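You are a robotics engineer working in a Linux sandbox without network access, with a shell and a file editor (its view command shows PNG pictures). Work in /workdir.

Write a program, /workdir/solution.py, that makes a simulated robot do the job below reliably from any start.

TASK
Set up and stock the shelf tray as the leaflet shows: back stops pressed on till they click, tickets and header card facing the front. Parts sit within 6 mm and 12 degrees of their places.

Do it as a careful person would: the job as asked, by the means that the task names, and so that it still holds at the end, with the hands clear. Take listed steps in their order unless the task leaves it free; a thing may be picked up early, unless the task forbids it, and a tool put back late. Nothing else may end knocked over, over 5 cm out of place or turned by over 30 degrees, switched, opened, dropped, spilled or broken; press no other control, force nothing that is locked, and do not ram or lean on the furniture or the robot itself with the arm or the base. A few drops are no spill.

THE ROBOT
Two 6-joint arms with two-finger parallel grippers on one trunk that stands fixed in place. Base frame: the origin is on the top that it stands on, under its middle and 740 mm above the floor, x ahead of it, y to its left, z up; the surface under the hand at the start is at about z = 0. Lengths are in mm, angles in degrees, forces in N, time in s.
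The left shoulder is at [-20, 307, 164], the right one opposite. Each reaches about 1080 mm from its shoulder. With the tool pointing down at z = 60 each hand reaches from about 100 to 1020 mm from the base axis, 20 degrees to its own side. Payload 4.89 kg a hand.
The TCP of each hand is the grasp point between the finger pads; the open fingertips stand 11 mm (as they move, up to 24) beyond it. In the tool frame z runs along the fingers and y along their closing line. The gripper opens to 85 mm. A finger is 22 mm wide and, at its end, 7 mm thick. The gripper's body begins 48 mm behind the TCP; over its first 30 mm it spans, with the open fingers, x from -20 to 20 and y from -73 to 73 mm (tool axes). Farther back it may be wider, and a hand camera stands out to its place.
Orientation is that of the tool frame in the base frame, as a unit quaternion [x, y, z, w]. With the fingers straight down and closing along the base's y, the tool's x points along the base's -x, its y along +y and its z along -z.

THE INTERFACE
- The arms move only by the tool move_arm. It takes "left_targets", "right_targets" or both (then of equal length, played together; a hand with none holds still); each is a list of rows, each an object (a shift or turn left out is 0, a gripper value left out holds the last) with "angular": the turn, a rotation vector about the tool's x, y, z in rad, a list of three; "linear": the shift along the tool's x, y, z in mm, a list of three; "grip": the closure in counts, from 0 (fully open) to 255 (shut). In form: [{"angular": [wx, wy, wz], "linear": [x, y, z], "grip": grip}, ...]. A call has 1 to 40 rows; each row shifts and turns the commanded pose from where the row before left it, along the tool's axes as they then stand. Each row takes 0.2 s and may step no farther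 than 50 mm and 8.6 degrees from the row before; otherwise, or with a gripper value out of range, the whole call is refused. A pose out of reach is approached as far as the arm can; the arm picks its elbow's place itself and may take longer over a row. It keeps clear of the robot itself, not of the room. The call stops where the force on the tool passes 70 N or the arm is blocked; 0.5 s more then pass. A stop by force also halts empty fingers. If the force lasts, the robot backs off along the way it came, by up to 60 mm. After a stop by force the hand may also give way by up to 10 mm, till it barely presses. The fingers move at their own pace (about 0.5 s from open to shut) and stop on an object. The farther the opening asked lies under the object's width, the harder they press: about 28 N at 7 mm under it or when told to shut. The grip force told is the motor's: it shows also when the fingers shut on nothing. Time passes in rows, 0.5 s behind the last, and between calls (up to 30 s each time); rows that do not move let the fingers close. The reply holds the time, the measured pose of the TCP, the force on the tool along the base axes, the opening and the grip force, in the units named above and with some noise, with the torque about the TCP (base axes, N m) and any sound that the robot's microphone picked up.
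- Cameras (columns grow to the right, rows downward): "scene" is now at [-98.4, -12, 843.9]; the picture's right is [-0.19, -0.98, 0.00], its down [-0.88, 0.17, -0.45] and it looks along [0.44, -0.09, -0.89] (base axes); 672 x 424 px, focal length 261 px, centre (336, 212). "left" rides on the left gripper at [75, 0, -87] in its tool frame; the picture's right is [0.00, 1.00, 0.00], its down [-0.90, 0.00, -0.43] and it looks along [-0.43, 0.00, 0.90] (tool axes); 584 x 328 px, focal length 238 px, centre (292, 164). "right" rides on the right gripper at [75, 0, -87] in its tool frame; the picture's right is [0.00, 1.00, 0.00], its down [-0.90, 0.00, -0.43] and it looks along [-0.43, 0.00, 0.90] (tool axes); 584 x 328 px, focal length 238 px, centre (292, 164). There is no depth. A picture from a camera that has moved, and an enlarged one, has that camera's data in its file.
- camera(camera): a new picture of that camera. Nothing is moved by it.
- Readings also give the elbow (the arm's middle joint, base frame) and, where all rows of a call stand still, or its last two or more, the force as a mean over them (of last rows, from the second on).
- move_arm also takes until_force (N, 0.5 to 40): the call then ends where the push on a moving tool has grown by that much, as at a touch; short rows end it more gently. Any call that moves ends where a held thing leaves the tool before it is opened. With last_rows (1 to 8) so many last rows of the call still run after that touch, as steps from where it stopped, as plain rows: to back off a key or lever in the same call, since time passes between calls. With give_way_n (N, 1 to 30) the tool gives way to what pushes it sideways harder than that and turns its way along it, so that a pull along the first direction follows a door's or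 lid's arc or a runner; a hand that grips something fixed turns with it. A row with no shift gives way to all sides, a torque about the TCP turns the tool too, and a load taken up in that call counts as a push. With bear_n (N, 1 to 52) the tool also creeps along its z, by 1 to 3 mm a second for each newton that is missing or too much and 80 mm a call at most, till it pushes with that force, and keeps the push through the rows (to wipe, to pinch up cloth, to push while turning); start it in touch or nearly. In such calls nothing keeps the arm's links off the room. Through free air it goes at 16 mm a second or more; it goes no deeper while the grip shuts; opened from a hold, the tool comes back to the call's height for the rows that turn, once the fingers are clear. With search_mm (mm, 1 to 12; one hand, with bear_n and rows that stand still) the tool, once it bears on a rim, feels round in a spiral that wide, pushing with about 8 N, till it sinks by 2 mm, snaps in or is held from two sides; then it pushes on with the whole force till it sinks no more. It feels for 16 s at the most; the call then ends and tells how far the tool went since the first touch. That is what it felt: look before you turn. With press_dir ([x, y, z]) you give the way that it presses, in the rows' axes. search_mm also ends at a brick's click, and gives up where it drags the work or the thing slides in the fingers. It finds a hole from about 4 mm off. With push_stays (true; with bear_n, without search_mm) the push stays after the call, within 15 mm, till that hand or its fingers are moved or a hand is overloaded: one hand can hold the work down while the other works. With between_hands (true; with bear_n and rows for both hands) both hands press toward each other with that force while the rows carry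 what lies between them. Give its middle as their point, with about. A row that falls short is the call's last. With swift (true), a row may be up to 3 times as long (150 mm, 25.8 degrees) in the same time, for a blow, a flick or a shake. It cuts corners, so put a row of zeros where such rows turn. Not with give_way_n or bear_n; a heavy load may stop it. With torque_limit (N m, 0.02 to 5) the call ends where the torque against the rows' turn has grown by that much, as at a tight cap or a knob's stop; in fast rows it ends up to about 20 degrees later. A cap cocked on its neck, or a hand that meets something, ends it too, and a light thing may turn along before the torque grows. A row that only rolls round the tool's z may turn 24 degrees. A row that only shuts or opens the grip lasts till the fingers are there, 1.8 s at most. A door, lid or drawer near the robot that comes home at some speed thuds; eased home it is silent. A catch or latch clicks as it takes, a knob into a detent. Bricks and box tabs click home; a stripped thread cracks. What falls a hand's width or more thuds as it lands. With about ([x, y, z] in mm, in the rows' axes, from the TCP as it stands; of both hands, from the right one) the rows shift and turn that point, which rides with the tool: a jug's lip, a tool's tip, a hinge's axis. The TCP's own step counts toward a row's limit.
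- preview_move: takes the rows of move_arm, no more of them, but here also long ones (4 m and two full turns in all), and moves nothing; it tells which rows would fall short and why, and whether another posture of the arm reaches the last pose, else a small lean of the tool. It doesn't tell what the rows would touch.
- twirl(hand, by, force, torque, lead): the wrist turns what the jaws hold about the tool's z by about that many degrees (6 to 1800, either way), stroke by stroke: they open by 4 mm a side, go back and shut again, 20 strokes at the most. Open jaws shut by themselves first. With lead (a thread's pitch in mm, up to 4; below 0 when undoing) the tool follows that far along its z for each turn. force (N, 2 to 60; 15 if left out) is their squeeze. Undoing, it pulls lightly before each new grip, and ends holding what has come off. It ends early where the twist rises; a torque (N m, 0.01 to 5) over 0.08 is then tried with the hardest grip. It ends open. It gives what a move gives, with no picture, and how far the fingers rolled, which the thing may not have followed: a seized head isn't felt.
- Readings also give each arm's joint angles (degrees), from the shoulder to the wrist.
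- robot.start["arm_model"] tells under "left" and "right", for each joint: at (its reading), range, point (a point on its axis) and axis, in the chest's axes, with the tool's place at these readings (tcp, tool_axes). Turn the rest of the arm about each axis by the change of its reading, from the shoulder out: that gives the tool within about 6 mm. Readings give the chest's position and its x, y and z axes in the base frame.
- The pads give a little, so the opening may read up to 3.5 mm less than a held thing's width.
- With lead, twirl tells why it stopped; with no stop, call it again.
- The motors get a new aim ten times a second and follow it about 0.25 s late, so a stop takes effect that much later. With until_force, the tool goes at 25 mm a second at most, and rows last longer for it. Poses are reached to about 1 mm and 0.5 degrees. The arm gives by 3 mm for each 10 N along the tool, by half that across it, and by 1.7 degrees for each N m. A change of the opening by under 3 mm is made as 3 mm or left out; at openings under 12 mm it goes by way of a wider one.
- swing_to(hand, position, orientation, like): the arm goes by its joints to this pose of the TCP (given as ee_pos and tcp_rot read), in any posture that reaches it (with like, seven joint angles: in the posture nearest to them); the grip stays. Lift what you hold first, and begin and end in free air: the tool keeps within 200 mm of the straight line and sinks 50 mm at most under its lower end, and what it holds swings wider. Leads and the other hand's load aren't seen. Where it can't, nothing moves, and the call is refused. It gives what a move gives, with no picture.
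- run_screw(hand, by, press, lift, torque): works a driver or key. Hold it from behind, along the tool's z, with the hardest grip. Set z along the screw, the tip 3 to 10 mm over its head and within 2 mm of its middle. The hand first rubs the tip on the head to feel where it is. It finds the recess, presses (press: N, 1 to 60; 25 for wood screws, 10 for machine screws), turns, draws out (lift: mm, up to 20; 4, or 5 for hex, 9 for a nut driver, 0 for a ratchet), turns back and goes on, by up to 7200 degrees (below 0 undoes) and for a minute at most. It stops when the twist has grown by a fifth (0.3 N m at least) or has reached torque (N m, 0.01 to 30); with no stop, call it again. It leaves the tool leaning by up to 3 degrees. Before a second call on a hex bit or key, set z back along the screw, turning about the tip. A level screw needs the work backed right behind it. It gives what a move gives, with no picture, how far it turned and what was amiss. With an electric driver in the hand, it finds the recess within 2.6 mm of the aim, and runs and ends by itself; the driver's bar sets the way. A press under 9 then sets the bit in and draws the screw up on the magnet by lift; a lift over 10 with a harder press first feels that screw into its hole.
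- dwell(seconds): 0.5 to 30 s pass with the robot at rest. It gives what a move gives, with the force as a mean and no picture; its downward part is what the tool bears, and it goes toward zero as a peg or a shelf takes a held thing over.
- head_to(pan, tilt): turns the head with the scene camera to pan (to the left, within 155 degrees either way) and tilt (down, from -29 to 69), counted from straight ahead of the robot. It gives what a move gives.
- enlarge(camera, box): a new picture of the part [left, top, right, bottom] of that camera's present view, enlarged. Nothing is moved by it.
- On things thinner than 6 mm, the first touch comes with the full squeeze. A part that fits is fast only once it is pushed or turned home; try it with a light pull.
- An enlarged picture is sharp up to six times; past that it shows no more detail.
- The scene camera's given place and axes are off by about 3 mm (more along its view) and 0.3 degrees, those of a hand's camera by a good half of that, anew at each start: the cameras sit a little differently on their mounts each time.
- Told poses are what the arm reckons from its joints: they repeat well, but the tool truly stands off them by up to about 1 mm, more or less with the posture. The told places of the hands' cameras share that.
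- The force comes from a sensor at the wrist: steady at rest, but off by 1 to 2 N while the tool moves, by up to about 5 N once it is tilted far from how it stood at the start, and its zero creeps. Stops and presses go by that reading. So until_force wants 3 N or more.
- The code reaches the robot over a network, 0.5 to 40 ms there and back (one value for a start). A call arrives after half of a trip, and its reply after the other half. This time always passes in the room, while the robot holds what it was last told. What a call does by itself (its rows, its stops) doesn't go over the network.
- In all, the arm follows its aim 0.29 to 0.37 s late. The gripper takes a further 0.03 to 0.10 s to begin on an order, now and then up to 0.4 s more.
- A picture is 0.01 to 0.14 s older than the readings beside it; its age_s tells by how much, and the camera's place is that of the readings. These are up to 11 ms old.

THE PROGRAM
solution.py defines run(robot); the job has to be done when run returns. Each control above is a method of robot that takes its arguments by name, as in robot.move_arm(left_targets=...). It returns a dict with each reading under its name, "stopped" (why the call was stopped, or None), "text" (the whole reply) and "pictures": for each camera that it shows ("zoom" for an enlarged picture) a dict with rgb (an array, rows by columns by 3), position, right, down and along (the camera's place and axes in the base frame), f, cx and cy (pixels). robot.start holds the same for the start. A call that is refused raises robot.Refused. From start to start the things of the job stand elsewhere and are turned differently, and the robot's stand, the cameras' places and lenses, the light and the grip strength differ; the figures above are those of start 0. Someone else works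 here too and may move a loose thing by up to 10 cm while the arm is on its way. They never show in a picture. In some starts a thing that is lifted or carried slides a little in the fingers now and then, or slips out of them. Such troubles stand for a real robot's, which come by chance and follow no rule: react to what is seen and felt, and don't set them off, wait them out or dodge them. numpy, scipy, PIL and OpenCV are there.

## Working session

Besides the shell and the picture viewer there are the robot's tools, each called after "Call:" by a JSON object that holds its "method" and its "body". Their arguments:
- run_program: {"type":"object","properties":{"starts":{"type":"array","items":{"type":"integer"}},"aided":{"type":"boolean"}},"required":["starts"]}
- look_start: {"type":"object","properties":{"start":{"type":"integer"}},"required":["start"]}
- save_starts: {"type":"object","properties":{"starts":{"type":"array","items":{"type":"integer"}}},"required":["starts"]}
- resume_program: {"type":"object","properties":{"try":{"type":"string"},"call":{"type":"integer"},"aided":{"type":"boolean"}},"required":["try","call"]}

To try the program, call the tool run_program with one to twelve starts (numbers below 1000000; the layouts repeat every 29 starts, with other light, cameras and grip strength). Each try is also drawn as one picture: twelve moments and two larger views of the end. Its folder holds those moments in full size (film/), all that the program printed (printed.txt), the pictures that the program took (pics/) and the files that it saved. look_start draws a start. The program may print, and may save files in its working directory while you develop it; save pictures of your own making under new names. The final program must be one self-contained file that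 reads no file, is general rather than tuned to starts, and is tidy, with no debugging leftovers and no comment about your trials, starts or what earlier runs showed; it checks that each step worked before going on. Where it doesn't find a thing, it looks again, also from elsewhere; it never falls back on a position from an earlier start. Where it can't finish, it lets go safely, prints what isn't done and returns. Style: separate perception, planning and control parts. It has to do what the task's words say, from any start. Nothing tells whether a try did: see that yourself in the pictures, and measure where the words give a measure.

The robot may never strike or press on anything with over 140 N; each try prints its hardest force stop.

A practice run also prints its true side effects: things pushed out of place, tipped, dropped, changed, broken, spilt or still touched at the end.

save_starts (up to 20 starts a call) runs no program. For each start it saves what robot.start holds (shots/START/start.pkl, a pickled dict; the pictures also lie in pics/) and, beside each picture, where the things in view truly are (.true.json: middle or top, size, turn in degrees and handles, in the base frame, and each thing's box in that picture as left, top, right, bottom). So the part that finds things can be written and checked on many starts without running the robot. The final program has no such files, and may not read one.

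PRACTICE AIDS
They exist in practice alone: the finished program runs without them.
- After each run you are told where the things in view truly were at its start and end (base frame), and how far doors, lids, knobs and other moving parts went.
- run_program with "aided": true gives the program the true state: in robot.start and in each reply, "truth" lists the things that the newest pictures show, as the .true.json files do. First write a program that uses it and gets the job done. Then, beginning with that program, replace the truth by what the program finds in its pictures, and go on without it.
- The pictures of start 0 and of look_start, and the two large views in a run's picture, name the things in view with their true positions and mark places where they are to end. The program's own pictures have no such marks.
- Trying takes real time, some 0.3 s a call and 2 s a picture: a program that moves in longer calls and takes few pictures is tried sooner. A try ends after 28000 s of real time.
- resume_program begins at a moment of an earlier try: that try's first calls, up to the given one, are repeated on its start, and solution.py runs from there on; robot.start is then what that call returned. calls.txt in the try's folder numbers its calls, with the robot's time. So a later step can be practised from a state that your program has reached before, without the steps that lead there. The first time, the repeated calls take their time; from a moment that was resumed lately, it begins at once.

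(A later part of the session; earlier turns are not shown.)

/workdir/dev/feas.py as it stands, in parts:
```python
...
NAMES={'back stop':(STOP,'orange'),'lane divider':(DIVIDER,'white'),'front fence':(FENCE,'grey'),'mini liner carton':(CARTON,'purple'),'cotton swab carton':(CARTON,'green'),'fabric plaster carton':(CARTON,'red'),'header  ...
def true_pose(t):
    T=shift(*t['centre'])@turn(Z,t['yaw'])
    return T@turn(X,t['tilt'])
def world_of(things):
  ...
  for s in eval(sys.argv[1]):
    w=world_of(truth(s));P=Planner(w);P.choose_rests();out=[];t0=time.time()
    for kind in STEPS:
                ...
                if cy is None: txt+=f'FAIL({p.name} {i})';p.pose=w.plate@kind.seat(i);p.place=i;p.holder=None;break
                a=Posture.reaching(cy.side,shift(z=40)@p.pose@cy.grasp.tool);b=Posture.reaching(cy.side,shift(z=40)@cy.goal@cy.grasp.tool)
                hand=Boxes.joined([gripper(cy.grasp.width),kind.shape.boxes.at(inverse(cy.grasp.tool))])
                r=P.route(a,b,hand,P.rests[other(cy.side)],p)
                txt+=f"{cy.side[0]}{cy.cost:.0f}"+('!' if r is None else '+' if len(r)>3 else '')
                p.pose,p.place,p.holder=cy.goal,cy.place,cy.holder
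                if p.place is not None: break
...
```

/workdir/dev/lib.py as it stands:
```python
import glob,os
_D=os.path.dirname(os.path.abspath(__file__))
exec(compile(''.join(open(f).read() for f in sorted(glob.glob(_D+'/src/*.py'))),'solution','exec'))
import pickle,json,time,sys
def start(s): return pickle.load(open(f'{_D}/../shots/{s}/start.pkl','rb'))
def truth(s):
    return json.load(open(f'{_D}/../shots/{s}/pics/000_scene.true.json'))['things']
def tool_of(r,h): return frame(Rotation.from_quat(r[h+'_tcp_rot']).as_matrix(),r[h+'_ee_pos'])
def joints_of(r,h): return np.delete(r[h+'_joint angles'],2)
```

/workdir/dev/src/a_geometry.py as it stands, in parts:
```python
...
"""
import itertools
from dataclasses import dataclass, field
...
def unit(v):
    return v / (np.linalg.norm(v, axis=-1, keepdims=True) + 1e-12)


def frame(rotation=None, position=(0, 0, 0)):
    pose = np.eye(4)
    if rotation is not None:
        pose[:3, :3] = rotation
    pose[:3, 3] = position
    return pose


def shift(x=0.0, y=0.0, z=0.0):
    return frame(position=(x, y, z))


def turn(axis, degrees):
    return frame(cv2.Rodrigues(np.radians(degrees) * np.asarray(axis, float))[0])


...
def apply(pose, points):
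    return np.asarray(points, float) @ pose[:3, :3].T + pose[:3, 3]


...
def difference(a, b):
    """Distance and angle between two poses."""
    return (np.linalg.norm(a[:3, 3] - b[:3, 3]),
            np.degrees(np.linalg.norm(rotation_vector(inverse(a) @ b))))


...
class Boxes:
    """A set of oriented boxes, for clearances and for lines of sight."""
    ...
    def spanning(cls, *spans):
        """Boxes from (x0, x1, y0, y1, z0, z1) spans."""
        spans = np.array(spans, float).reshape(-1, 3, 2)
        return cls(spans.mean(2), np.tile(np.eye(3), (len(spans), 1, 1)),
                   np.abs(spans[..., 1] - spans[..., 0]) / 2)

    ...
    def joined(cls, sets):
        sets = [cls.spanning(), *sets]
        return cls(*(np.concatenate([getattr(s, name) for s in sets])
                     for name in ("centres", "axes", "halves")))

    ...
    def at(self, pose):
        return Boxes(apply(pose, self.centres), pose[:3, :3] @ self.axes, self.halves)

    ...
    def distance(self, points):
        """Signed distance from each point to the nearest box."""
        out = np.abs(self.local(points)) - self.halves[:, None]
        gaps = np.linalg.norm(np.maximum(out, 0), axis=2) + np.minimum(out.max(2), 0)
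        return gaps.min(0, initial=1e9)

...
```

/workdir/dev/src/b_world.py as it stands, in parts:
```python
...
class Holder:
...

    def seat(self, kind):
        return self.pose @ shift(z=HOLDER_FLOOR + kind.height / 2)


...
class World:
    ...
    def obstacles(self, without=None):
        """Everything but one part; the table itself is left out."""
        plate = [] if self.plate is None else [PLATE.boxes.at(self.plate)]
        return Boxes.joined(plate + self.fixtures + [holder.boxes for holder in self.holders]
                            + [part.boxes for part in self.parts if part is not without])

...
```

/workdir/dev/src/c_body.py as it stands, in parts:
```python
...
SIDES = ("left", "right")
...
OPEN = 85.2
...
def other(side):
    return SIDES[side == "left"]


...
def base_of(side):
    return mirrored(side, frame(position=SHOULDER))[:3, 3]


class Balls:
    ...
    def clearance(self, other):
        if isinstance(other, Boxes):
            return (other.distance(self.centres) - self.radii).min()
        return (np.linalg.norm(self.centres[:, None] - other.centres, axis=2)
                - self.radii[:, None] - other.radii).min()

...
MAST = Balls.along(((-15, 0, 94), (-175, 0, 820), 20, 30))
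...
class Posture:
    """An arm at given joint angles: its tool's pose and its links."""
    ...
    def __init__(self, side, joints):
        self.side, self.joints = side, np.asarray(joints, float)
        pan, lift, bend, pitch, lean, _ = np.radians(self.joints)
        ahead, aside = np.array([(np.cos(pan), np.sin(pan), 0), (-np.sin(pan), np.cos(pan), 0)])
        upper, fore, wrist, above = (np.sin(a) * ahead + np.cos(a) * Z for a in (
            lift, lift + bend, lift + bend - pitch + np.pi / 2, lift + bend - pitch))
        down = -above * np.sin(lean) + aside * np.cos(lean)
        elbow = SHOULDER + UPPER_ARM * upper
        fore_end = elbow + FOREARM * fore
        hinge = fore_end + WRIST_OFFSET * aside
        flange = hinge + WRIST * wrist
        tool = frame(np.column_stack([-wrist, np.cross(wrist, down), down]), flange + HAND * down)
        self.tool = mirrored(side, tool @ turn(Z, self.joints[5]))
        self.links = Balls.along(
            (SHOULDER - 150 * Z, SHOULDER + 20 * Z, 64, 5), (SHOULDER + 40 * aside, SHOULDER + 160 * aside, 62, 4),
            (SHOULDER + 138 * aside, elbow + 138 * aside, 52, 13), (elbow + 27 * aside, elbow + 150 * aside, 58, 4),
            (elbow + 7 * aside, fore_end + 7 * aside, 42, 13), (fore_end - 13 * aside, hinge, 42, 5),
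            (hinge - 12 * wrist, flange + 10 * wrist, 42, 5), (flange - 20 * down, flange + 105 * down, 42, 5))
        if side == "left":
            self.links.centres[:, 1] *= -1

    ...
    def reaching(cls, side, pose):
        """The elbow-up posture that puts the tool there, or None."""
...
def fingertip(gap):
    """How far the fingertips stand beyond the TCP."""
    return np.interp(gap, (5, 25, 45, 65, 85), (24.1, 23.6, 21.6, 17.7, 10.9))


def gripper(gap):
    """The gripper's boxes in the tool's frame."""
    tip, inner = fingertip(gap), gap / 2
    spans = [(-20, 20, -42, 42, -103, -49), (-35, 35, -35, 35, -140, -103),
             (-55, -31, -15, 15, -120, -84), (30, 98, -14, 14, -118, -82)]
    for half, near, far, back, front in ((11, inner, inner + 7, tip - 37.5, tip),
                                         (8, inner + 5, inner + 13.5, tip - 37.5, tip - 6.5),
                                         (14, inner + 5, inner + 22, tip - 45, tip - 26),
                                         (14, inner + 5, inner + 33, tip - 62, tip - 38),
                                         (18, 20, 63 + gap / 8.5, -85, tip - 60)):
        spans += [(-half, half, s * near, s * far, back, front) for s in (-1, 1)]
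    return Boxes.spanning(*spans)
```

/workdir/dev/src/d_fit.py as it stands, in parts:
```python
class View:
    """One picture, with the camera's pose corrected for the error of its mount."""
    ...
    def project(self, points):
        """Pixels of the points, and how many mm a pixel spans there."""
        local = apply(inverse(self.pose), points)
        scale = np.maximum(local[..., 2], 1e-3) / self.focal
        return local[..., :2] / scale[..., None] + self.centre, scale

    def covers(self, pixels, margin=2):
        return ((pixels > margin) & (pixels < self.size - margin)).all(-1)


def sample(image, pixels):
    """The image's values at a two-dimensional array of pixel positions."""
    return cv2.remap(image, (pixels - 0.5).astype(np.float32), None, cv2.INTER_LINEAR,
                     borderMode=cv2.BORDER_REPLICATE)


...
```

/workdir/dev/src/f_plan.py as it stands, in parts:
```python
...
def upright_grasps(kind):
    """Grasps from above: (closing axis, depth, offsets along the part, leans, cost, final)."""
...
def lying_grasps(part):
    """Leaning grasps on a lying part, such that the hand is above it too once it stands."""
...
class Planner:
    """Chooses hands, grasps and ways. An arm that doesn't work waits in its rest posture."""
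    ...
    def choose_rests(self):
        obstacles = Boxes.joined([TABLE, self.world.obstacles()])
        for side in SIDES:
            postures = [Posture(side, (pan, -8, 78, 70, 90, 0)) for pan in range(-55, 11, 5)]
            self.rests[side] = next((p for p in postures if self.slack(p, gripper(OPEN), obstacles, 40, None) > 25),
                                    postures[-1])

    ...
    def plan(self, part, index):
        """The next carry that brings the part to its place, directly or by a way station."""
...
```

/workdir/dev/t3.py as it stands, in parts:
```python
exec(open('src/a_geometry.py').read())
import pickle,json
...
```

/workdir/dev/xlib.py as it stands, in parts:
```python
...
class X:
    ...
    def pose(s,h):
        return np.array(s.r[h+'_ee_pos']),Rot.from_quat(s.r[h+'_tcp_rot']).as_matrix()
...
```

```bash
cd /workdir/dev; cat > diag.py <<'E'
from feas import *
def parts(P,posture,hand,obstacles,margin,neighbour):
    if posture is None: return {'ik':-99}
    links, hand = posture.links, hand.at(posture.tool)
    root, moving = links[posture.ROOT], links[posture.MOVING]
    d=dict(hand=hand.clearance(obstacles, margin + 30) - margin, links=moving.clearance(obstacles) - 8,
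      rootwrist=root.clearance(links[posture.WRIST]) - 30, roothand=root.clearance(hand) - 15,
      fore=links[posture.FOREARM].clearance(hand) - 15, masthand=MAST.clearance(hand) - 18, mastlinks=MAST.clearance(links) - 12,
      nb=min(neighbour.links.clearance(links) - 30, neighbour.links.clearance(hand) - 30))
    return d
def why(P,side,tool,gaps,obs):
    worst=(99,'')
    for up in (0,20,45,75,110):
        d=parts(P,Posture.reaching(side,shift(z=up)@tool),gripper(gaps[0]),obs,GRASP_MARGIN,P.rests[other(side)])
        k=min(d,key=d.get);worst=min(worst,(round(d[k],1),k+str(up)))
    return worst
def diag(P,p,i):
    obs=Boxes.joined([TABLE,P.world.obstacles(p)])
    G=upright_grasps(p.kind) if p.upright else lying_grasps(p)
    seat=P.world.plate@p.kind.seat(i)
    for side in SIDES:
        pk=max(why(P,side,p.pose@g.tool,(g.opening,),obs) for g in G)
        pl=max(why(P,side,seat@turn(Z,f)@g.tool,(g.release,),obs) for g in upright_grasps(p.kind) if g.final for f in (0,180))
        print('   ',side,'pick',pk,'place',pl,p.pose[:3,3].round(),seat[:3,3].round())
if __name__=='__main__':
  for s in eval(sys.argv[1]):
    w=world_of(truth(s));P=Planner(w);P.choose_rests()
    for kind in STEPS:
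        for i in range(len(kind.places)):
            c=[p for p in w.parts if p.kind is kind and p.place is None and (kind not in (CARTON,TICKET) or p.colour==COLOURS[i])]
            if not c: continue
            p=c[0]
            if P.plan(p,i) is None: print(s,p.name,i);diag(P,p,i)
            p.pose=w.plate@kind.seat(i);p.place=i;p.holder=None
E
(python3 diag.py '(0,1,3,5,8,10,11)' > /tmp/f0 & python3 diag.py '(13,16,17,21,25,26,28)' > /tmp/f1; wait); cat /tmp/f0 /tmp/f1
```

```text
0 grey fence 0
    left pick (np.float64(5.1), 'hand0') place (np.float64(-19.1), 'nb110') [ 492. -194.   26.] [ 132. -275.   30.]
    right pick (np.float64(5.1), 'hand0') place (np.float64(-50.9), 'roothand20') [ 492. -194.   26.] [ 132. -275.   30.]
0 red carton 2
    left pick (np.float64(0.3), 'nb0') place (np.float64(-106.8), 'nb0') [ 391. -483.   44.] [ 211. -278.   56.]
    right pick (np.float64(10.4), 'links0') place (np.float64(-0.4), 'links0') [ 391. -483.   44.] [ 211. -278.   56.]
0 purple ticket 0
    left pick (-99, 'ik0') place (np.float64(-21.6), 'nb75') [ 244. -597.   24.] [  54. -266.   28.]
    right pick (np.float64(2.8), 'hand0') place (np.float64(-12.3), 'hand0') [ 244. -597.   24.] [  54. -266.   28.]
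0 green ticket 1
    left pick (np.float64(-94.4), 'nb0') place (np.float64(-83.5), 'nb75') [ 274. -451.   24.] [ 122. -296.   28.]
    right pick (np.float64(-3.5), 'links0') place (np.float64(-12.3), 'hand0') [ 274. -451.   24.] [ 122. -296.   28.]
0 red ticket 2
    left pick (-99, 'ik0') place (np.float64(-101.3), 'nb0') [ 259. -524.   24.] [ 190. -326.   28.]
    right pick (np.float64(2.0), 'links0') place (np.float64(-12.3), 'hand0') [ 259. -524.   24.] [ 190. -326.   28.]
1 orange back stop 0
    left pick (-99, 'ik0') place (30.0, 'hand0') [294. 416.   8.] [378. -15.  48.]
    right pick (np.float64(-116.3), 'nb0') place (30.0, 'hand0') [294. 416.   8.] [378. -15.  48.]
3 orange back stop 0
    left pick (-99, 'ik0') place (30.0, 'hand0') [ 95. 148.   8.] [209. -49.  48.]
    right pick (np.float64(-30.0), 'nb0') place (30.0, 'hand0') [ 95. 148.   8.] [209. -49.  48.]
3 purple carton 0
    left pick (np.float64(-50.6), 'nb0') place (np.float64(2.5), 'hand0') [ 187. -494.   44.] [183. -71.  56.]
    right pick (np.float64(-0.9), 'roothand0') place (np.float64(2.5), 'hand0') [ 187. -494.   44.] [183. -71.  56.]
5 purple ticket 0
    left pick (np.float64(-65.2), 'nb45') place (np.float64(7.7), 'hand0') [ 144. -254.   24.] [367. 143.  28.]
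    right pick (np.float64(-8.4), 'roothand0') place (np.float64(7.7), 'hand0') [ 144. -254.   24.] [367. 143.  28.]
8 orange back stop 0
    left pick (-99, 'ik0') place (30.0, 'hand0') [192. 551.   8.] [203. 231.  48.]
    right pick (np.float64(-49.9), 'nb110') place (np.float64(-34.9), 'nb45') [192. 551.   8.] [203. 231.  48.]
10 orange back stop 0
    left pick (np.float64(-69.9), 'roothand110') place (30.0, 'hand0') [219. 386.   8.] [166.  20.  48.]
    right pick (-99, 'ik0') place (30.0, 'hand0') [219. 386.   8.] [166.  20.  48.]
10 white divider 3
    left pick (np.float64(-23.7), 'roothand0') place (np.float64(12.3), 'hand0') [141. 278.  36.] [351.  19.  40.]
    right pick (np.float64(-29.9), 'nb45') place (np.float64(12.3), 'hand0') [141. 278.  36.] [351.  19.  40.]
11 orange back stop 2
    left pick (np.float64(-3.2), 'hand0') place (30.0, 'hand0') [473. 316.   8.] [198.  62.  48.]
    right pick (-99, 'ik0') place (30.0, 'hand0') [473. 316.   8.] [198.  62.  48.]
13 orange back stop 2
    left pick (-99, 'ik0') place (30.0, 'hand0') [396. 584.   8.] [329. 126.  48.]
    right pick (-99, 'ik0') place (30.0, 'hand0') [396. 584.   8.] [329. 126.  48.]
16 orange back stop 0
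    left pick (np.float64(-43.4), 'roothand75') place (30.0, 'hand0') [124. 333.  36.] [329.  74.  48.]
    right pick (np.float64(-83.0), 'nb45') place (30.0, 'hand0') [124. 333.  36.] [329.  74.  48.]
17 orange back stop 0
    left pick (-99, 'ik0') place (30.0, 'hand0') [229. 411.   8.] [ 311. -102.   48.]
    right pick (-99, 'ik0') place (30.0, 'hand0') [229. 411.   8.] [ 311. -102.   48.]
21 orange back stop 0
    left pick (np.float64(-1.8), 'roothand45') place (30.0, 'hand0') [149. 538.  36.] [329. 274.  48.]
    right pick (-99, 'ik110') place (np.float64(-3.5), 'nb45') [149. 538.  36.] [329. 274.  48.]
25 orange back stop 2
    left pick (np.float64(-14.6), 'links0') place (30.0, 'hand0') [462. 228.   8.] [ 269. -170.   48.]
    right pick (-99, 'ik110') place (30.0, 'hand0') [462. 228.   8.] [ 269. -170.   48.]
26 orange back stop 1
    left pick (-99, 'ik0') place (30.0, 'hand0') [466. 515.   8.] [222. 198.  48.]
    right pick (-99, 'ik110') place (np.float64(4.4), 'nb45') [466. 515.   8.] [222. 198.  48.]
26 red carton 2
    left pick (np.float64(-5.3), 'hand20') place (np.float64(10.6), 'roothand0') [104.  -8.  44.] [178. 267.  56.]
    right pick (np.float64(-5.3), 'hand20') place (np.float64(-87.8), 'nb0') [104.  -8.  44.] [178. 267.  56.]
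26 red ticket 2
    left pick (np.float64(5.5), 'hand0') place (np.float64(-37.0), 'roothand110') [ 284. -128.   24.] [206. 311.  28.]
    right pick (np.float64(5.5), 'hand0') place (np.float64(-86.2), 'nb110') [ 284. -128.   24.] [206. 311.  28.]
28 orange back stop 0
    left pick (np.float64(-9.7), 'roothand45') place (30.0, 'hand0') [196. 426.  36.] [138.  11.  48.]
    right pick (np.float64(-67.3), 'nb45') place (30.0, 'hand0') [196. 426.  36.] [138.  11.  48.]
```

```bash
cd /workdir/dev; sed -i 's/flange + 105 \* down, 42, 5/flange + 80 * down, 42, 5/' src/c_body.py; cat > src/f_plan.py <<'E'


# =====================================================================================
# PLANNING
# =====================================================================================

TABLE = Boxes.spanning((-2000, 2000, -2000, 2000, -100, 0))
TRAVEL_MARGIN = 18.0        # between the hand with its load and the room, on the way
GRASP_MARGIN = 1.2          # between the fingers and the neighbours of what they take


@dataclass(eq=False)
class Grasp:
    tool: np.ndarray        # in the part's frame
    width: float
    opening: float          # of the fingers on their way to the part
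    cost: float
    final: bool             # fit for putting the part into the tray

    @property
    def release(self):
        return max(self.width + 6, 14)


def pinches(spot, closing, approach, width, cost, final):
    """The grasps whose fingertips end at the spot, coming along the approach."""
    for axis, (play, more) in itertools.product((closing, -closing), ((13, 0), (7, 5))):
        tool = frame(np.column_stack([np.cross(axis, approach), axis, approach]), spot)
        yield Grasp(tool @ shift(z=-fingertip(width)), width, max(width + play, 13), cost + more, final)


# Closing axis, depth of the fingertips, offsets across, leans, cost, fit for the tray.
GRASP_STYLES = {
    STOP.name: [(Y, 28, (0,), (0, 15), 0, True), (Y, 28, (0,), (30, 45), 2, False),
                (X, 28, (0,), (0, 20, 40), 3, False)],
    DIVIDER.name: [(Y, 22, (22,), (0, 15, 30), 0, True), (Y, 22, (36,), (0, 15, 30), 3, True)],
    FENCE.name: [(Y, 18, (0,), (0, 15, 30), 0, True), (Y, 18, (LANE,), (0, 15), 4, True)],
    CARTON.name: [(Y, 13.5, (0,), (0,), 0, True), (Y, 24, (0, 14), (0, 20, 40), 1, False),
                  (X, 24, (0, 8), (0, 20, 40), 2, False)],
    TICKET.name: [(X, 16, (0,), (0, 10, 20, 30), 0, True)],
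    HEADER.name: [(Y, 28, (0,), (0, 15, 30), 0, True)],
}


def both_signs(values):
    return sorted({sign * value for value in values for sign in (-1, 1)})


def upright_grasps(kind):
    for closing, depth, offsets, leans, cost, final in GRASP_STYLES[kind.name]:
        width = 8.0 if kind is STOP and closing is Y else kind.shape.size @ closing
        for offset, lean in itertools.product(both_signs(offsets), both_signs(leans)):
            approach = apply(turn(closing, lean), -Z)
            height = kind.height / 2 - depth + 8 + 5.5 * abs(np.sin(np.radians(lean)))
            spot = offset * np.cross(closing, Z) + height * Z + 8 * approach
            yield from pinches(spot, closing, approach, width,
                               cost + abs(lean) / 8 + (abs(offset) - offsets[0]) / 5, final)


def lying_grasps(part, leans):
    """Grasps on a lying part; at a lean above zero the hand is over the part's top end."""
    up = part.pose[2, :3]
    closing = X if abs(up[0]) < 0.5 else Y
    along = unit(Z - up * up[2])
    top = apply(part.pose, part.kind.shape.corners)[:, 2].max()
    for order, lean in enumerate(np.radians(leans)):
        height = max(2.2 + 11 * abs(np.sin(lean)), top - 20)
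        spot = (-8 if part.kind is STOP else 0) * Z + up * (height - part.pose[2, 3])
        yield from pinches(spot, closing, -np.cos(lean) * up - np.sin(lean) * along,
                           part.kind.shape.size @ closing, order / 2, False)


@dataclass
class Spot:
    """Somewhere to set a part down."""
    pose: np.ndarray
    place: int = None
    holder: Holder = None


@dataclass
class Shaft:
    """A clear way straight down to a pose of the tool, and the rests that leave it clear."""
    tool: np.ndarray
    rests: list
    cost: float


@dataclass
class Carry:
    side: str
    part: Part
    grasp: Grasp
    spot: Spot
    pick: Shaft
    put: Shaft
    cost: float


def slack(posture, hand, obstacles, margin):
    """By how much an arm keeps clear of the room and of itself; below zero it doesn't."""
    if posture is None:
        return -99.0
    links, hand = posture.links, hand.at(posture.tool)
    root = links[posture.ROOT]
    return min(hand.clearance(obstacles, margin + 30) - margin, links[posture.MOVING].clearance(obstacles) - 8,
               root.clearance(links[posture.WRIST]) - 30, root.clearance(hand) - 15,
               links[posture.FOREARM].clearance(hand) - 15, MAST.clearance(hand) - 18, MAST.clearance(links) - 12)


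def slack_between(posture, hand, neighbour):
    """The same for the other arm, whose hand is taken as empty."""
    hand, far_hand = hand.at(posture.tool), OPEN_HAND.at(neighbour.tool)
    return min(neighbour.links.clearance(posture.links), neighbour.links.clearance(hand),
               posture.links.clearance(far_hand), hand.clearance(far_hand, 60)) - 25


class Planner:
    """Chooses hands, grasps and ways. An arm that doesn't work waits upright in a rest posture."""

    def __init__(self, world):
        self.world = world
        self.random = np.random.default_rng(0)
        self.rests = {side: self.rest_postures(side) for side in SIDES}

    def obstacles(self, without=None):
        return Boxes.joined([TABLE, self.world.obstacles(without)])

    def rest_postures(self, side):
        obstacles, rests = self.obstacles(), [Posture(side, (0, 0, 30, 30, 90, 0))]
        for pans in (range(-15, -166, -15), range(15, 166, 15)):
            postures = (Posture(side, (pan, 0, 30, 30, 90, 0)) for pan in pans)
            clear = list(itertools.takewhile(lambda p: slack(p, OPEN_HAND, obstacles, 30) > 10, postures))
            rests += clear[::-3]
        return rests

    def rests_beside(self, postures, hand):
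        """The other arm's rests that leave room for these postures."""
        return [rest for rest in self.rests[other(postures[0].side)]
                if all(slack_between(posture, hand, rest) >= 0 for posture in postures)]

    def shaft(self, side, tool, gap, width, obstacles):
        postures = [Posture.reaching(side, shift(z=up) @ tool) for up in (0, 100, 20, 45, 70)]
        if None in postures:
            return None
        least = 99.0
        for posture, opening in [(posture, gap) for posture in postures] + [(postures[0], width)]:
            least = min(least, slack(posture, gripper(opening), obstacles, GRASP_MARGIN))
            if least < 0:
                return None
        rests = self.rests_beside(postures[:2], gripper(gap))
        reach = np.linalg.norm(tool[:2, 3] - base_of(side)[:2])
        cost = (6 / (1 + least) + max(0, reach - 750) / 80 + (postures[0].joints[5] / 170) ** 4
                + 2 * (1 - len(rests) / len(self.rests[other(side)])))
        return Shaft(tool, rests, cost) if rests else None

    def picks(self, part, grasps):
        """The grasps that a hand can come down to, cheapest first, as (side, grasp, shaft)."""
        obstacles = self.obstacles(part)
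        for grasp, side in itertools.product(sorted(grasps, key=lambda grasp: grasp.cost), SIDES):
            shaft = self.shaft(side, part.pose @ grasp.tool, grasp.opening, grasp.width, obstacles)
            if shaft:
                yield side, grasp, shaft

    def best_carry(self, part, picks, spots):
        obstacles, best = self.obstacles(part), None
        for side, grasp, pick in picks:
            if best and grasp.cost > best.cost - 1:
                break
            for spot in spots:
                put = self.shaft(side, spot.pose @ grasp.tool, grasp.release, grasp.width, obstacles)
                if put:
                    cost = grasp.cost + pick.cost + put.cost + difference(part.pose, spot.pose)[1] / 180
                    if not best or cost < best.cost:
                        best = Carry(side, part, grasp, spot, pick, put, cost)
        return best

    def free_points(self, part):
        """Open points on the table, the roomiest near the part first."""
        points = np.array([(x, y, 10.0) for x in range(120, 600, 30) for y in range(-450, 451, 30)])
        room = np.minimum(self.world.obstacles(part).distance(points), 110)
        away = np.min([np.linalg.norm((points - base_of(side))[:, :2], axis=1) for side in SIDES], 0)
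        worth = room - 0.15 * np.linalg.norm(points - part.pose[:3, 3], axis=1) + 0.6 * np.minimum(away, 380)
        chosen = []
        for i in np.argsort(-worth):
            if room[i] > 52 and away[i] > 180 and all(np.linalg.norm(points[i, :2] - p) > 80 for p in chosen):
                chosen.append(points[i, :2])
        return chosen[:10]

    def way_stations(self, part, flat):
        """Groups of like spots where the part can wait to be taken anew."""
        kind = part.kind
        if flat or kind in (STOP, CARTON):
            rest = frame(part.pose[:3, :3], (0, 0, part.pose[2, 3])) if flat else shift(z=kind.height / 2)
            return [[Spot(shift(*point) @ turn(Z, degrees + flip) @ rest) for flip in ((0,) if flat else (0, 180))]
                    for point in self.free_points(part) for degrees in range(0, 360 if flat else 180, 60)]
        taken = [other.holder for other in self.world.parts]
        return [[Spot(holder.seat(kind) @ turn(Z, flip), holder=holder)] for holder in self.world.holders
                if holder not in taken and holder.takes(kind) for flip in (0, 180)]

    def plan(self, part, index, stops=2):
        """The next carry towards a place on the plate, by at most so many way stations."""
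        if part.upright:
            seat = self.world.plate @ part.kind.seat(index)
            spots = [Spot(seat @ turn(Z, flip), index) for flip in ((0,) if part.kind.has_front else (0, 180))]
            carry = self.best_carry(part, self.picks(part, (g for g in upright_grasps(part.kind) if g.final)), spots)
            return carry or (stops and self.detour(part, index, upright_grasps(part.kind), False, 0)) or None
        carry = stops and self.detour(part, index, lying_grasps(part, (50, 60, 40, 70, 30)), False, 0)
        if not carry and stops > 1:
            carry = self.detour(part, index, lying_grasps(part, (0, 20, -20, 40, -40)), True, 1)
        return carry or None

    def detour(self, part, index, grasps, flat, stops):
        """The best carry to a way station from which the part can go on."""
        picks = list(itertools.islice(self.picks(part, grasps), 12))
        options, pose, holder = [], part.pose, part.holder
        for spots in self.way_stations(part, flat) if picks else ():
            first = self.best_carry(part, picks, spots)
            if first:
                part.pose, part.holder = first.spot.pose, first.spot.holder
                second = self.plan(part, index, stops)
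                part.pose, part.holder = pose, holder
                if second:
                    first.cost += second.cost
                    options.append(first)
            if len(options) >= 3:
                break
        return min(options, key=lambda carry: carry.cost, default=None)

    def route(self, start, goal, hand, neighbour, without=None):
        """Legs of tool poses from one posture to another, or None."""
        obstacles = self.obstacles(without)

        def room(posture):
            own = slack(posture, hand, obstacles, TRAVEL_MARGIN)
            return own if posture is None else min(own, slack_between(posture, hand, neighbour))

        def swing(a, b):
            count = int(np.ceil(np.abs(a.joints - b.joints) @ (1, 1, 0.7, 0.4, 0.4, 0.25) / 2)) + 1
            return [Posture(a.side, joints) for joints in np.linspace(a.joints, b.joints, count + 1)]

        def clear(postures):
            return all(room(postures[i]) >= 0 for i in self.random.permutation(len(postures)))

        def rises(end):
            """Straight ways up from an end that come out into the open."""
            way, least = [end], min(room(end), -TRAVEL_MARGIN) - 3
            while room(way[-1]) >= least and (len(way) == 1 or way[-1].tool[2, 3] < 520):
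                if room(way[-1]) >= 0:
                    yield list(way)
                way.append(Posture.reaching(end.side, shift(z=20) @ way[-1].tool))

        def legs(*ways):
            return [[posture.tool for posture in way] for way in ways if len(way) > 1]

        ups, downs = list(rises(start)), list(rises(goal))
        if not ups or not downs:
            return None
        pairs = [[min(ways, key=lambda way: abs(way[-1].tool[2, 3] - height)) for ways in (ups, downs)]
                 for height in range(40, 541, 25)]
        for up, down in pairs:
            across = swing(up[-1], down[-1])
            if clear(across):
                return legs(up, across, down[::-1])
        for _ in range(400):
            up, down = pairs[self.random.integers(len(pairs))]
            joints = up[-1].joints + (down[-1].joints - up[-1].joints) * self.random.uniform(-0.1, 1.1, 6)
            joints[:3] += self.random.normal(0, 18, 3)
            joints[3:5] = joints[1] + joints[2], 90
            via = Posture.reaching(start.side, Posture(start.side, joints).tool)
            if room(via) >= 0 and clear(swing(up[-1], via)) and clear(swing(via, down[-1])):
                return legs(up, swing(up[-1], via), swing(via, down[-1]), down[::-1])
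        return None
E
python3 - <<'E'
s=open('src/c_body.py').read()
s=s.replace("def gripper(gap):","@functools.lru_cache(maxsize=None)\ndef gripper(gap):")
s+="\n\nOPEN_HAND = gripper(OPEN)\n"
open('src/c_body.py','w').write(s)
s=open('src/a_geometry.py').read().replace("import itertools","import functools\nimport itertools");open('src/a_geometry.py','w').write(s)
s=open('src/b_world.py').read()
s=s.replace('''    def seat(self, kind):
        return self.pose''','''    def takes(self, kind):
        return kind is self.kind or (self.kind is not HEADER and kind.shape.size[0] < self.kind.shape.size[0])

    def seat(self, kind):
        return self.pose''')
open('src/b_world.py','w').write(s)
s=open('feas.py').read()
s=s.replace("P=Planner(w);P.choose_rests();","w.fixtures.append(Boxes.spanning((-1000,1000,WALL[s],2000,0,2000),(860,2000,-2000,2000,0,2000)));P=Planner(w);")
s=s.replace("cy.goal@cy.grasp.tool","cy.put.tool").replace("r=P.route(a,b,hand,P.rests[other(cy.side)],p)","r=next((r for r in (P.route(a,b,hand,q,p) for q in cy.put.rests if q in cy.pick.rests) if r),None)")
s=s.replace("cy.goal,cy.place,cy.holder","cy.spot.pose,cy.spot.place,cy.spot.holder")
s=s.replace("def true_pose","""def wall(s):
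    v=View(start(s)['pictures']['scene'],np.zeros(6))
    xs,ys=np.meshgrid(np.arange(-300,1100,5.),np.arange(-1100,1100,5.))
    px,_=v.project(np.stack([xs,ys,0*xs],-1));t=sample(v.tones,px);c=np.stack([t[...,0]-t[...,1],t[...,2]-t[...,1]],-1)
    core=(xs>100)&(xs<500)&(abs(ys)<400)&v.covers(px)&(c[...,0]>.08)&(c[...,1]<-.08)
    m=(np.abs(c-np.median(c[core],0)).max(-1)<.06)&v.covers(px)
    m=ndimage.binary_opening(m,iterations=2)&(xs>-40)&(xs<700)
    return ys[m].max()+40
WALL={s:wall(s) for s in range(29)}
def true_pose""")
open('feas.py','w').write(s)
E
python3 -c "
from feas import *
print(WALL)"
(python3 feas.py 'range(0,29,2)' > /tmp/f0 & python3 feas.py 'range(1,29,2)' > /tmp/f1; wait); sort -n /tmp/f0 /tmp/f1
```

```text
{0: np.float64(535.0), 1: np.float64(740.0), 2: np.float64(685.0), 3: np.float64(635.0), 4: np.float64(830.0), 5: np.float64(825.0), 6: np.float64(770.0), 7: np.float64(640.0), 8: np.float64(940.0), 9: np.float64(635.0), 10: np.float64(730.0), 11: np.float64(790.0), 12: np.float64(545.0), 13: np.float64(935.0), 14: np.float64(840.0), 15: np.float64(630.0), 16: np.float64(745.0), 17: np.float64(725.0), 18: np.float64(735.0), 19: np.float64(930.0), 20: np.float64(825.0), 21: np.float64(945.0), 22: np.float64(735.0), 23: np.float64(780.0), 24: np.float64(780.0), 25: np.float64(635.0), 26: np.float64(945.0), 27: np.float64(730.0), 28: np.float64(735.0)}
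0 r1 r1 l4r1 r2 r2 r2 r1 l3 r3 r5! r8!l3 r7!l3 FAIL(green ticket 1) r9!l3 l7 71s
1 r10l0 l4l1 l4l0 l3 l3 l3 r2 l3 r3 l3 r3 l4 r4 l4 r1 6s
2 r1 l1 l1 l2 l2 l2 l1 l2 - r3 r3 - l3 - r1 3s
3 r8r1 l1 l1 r2 r2 r2 r1 l2 r10r3 r4 l4 r8r3 l4 l5 r1 5s
4 l1 l5l1 - l2 l2 l2 l1 r2 l3 r3 l1 l3 l3 r3 l1 4s
5 l1 l4l0 - l3 r3 r3 r2 l3 r3 r3 l1 l4 l3 r4 r1 5s
6 l1 l1 l4l1 r3 r3 r3 r3 r2 r6l3 r3 l3 l4 r4 r4 r1 5s
7 l1 l1 l1 r2 r2 r2 r1 r2 r3 - r3 r11r3 - - r1 4s
8 r10l1 l1 l1 l5 l2 l2 l1 l2 l3 r3 l3 l3 r3 r3 l1 5s
9 r1 l1 l4l1 l2 l2 l2 l1 l2 r3 r3 l3 - - - r1 4s
10 l10l4l0 l4l0 l4l0 l3 l3 r3 r2 l3 r3 l3 r3 - r3 l4 r1 7s
11 r2 l1 l12l1 l2 l2 l2 l1 r3 r3 l3 l8r3 l3 l3 l3 r1 5s
12 r1 r1 l0 r2 r2 r2 r1 r2 r3 r3 r7l3 r3 - r4 r1 4s
13 l4l1 l1 l6l1 l2 l2 l2 l1 r2 l3 r3 l3 l3 l3 r3 l1 5s
14 - - - l2 l2 l2 l1 r2 l1 l3 r11 r2 l2 r2 l0 4s
15 l1 r1 l4l0 l2 l2 l2 l1 r3 r3 r3 r3 - r3 - r1 4s
16 r8l1 r1 l1 l2 l2 l2 l1 r2 r3 r3 l3 - r2 l3 r1 4s
17 l10l4+l1 r1 l1 l2 l2 l2 l1 r2 - r3 r3 l5 l4 r4 r1 6s
18 l4l1 l1 l1 l2 l2 l2 l1 l2 l3 r3 r3 - r3 l3 r1 4s
19 l3 l1 l4l1 l3 l3 l2 l1 l2 l3 r3 r3 r4 r4 r4 l1 6s
20 l4l0 - - l3 l3 l2 l1 l3 r3 r1 r1 r3 r3 r3 l1 4s
21 l9l1 l1 l1 l2 l2 l2 l1 l2 l3 l3 l3 l3 l3 r3 l0 4s
22 l1 l4l1 l4l1 l2 l2 l2 r2 r2 r3 r3 r3 - r2 r2 l1 4s
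23 l3l0 l4l0 - l2 l2 l2 l1 l3 r4 r3 l1 r3 l3 l4 r1 5s
24 l1 l1 - r2 l3 l3 l1 r3 l3 r3 r1 l4 l3 l4 r1 4s
25 r1 l1 l8l4l1 l2 r2 r2 l1 l2 r3 r3 r3 - - - r1 6s
26 l1 l9l4l1 - l2 l2 l2 l3 l2 r3 l3 l7r1 l3 l3 r4 r1 7s
27 l8l1 l1 l1 l2 l2 l2 l1 r2 r3 r3 r3 - r3 - r1 4s
28 l9l1 l1 l4l0 r5 r2 r2 l1 l3 - r3 r3 l4 r3 r3 r1 5s
```

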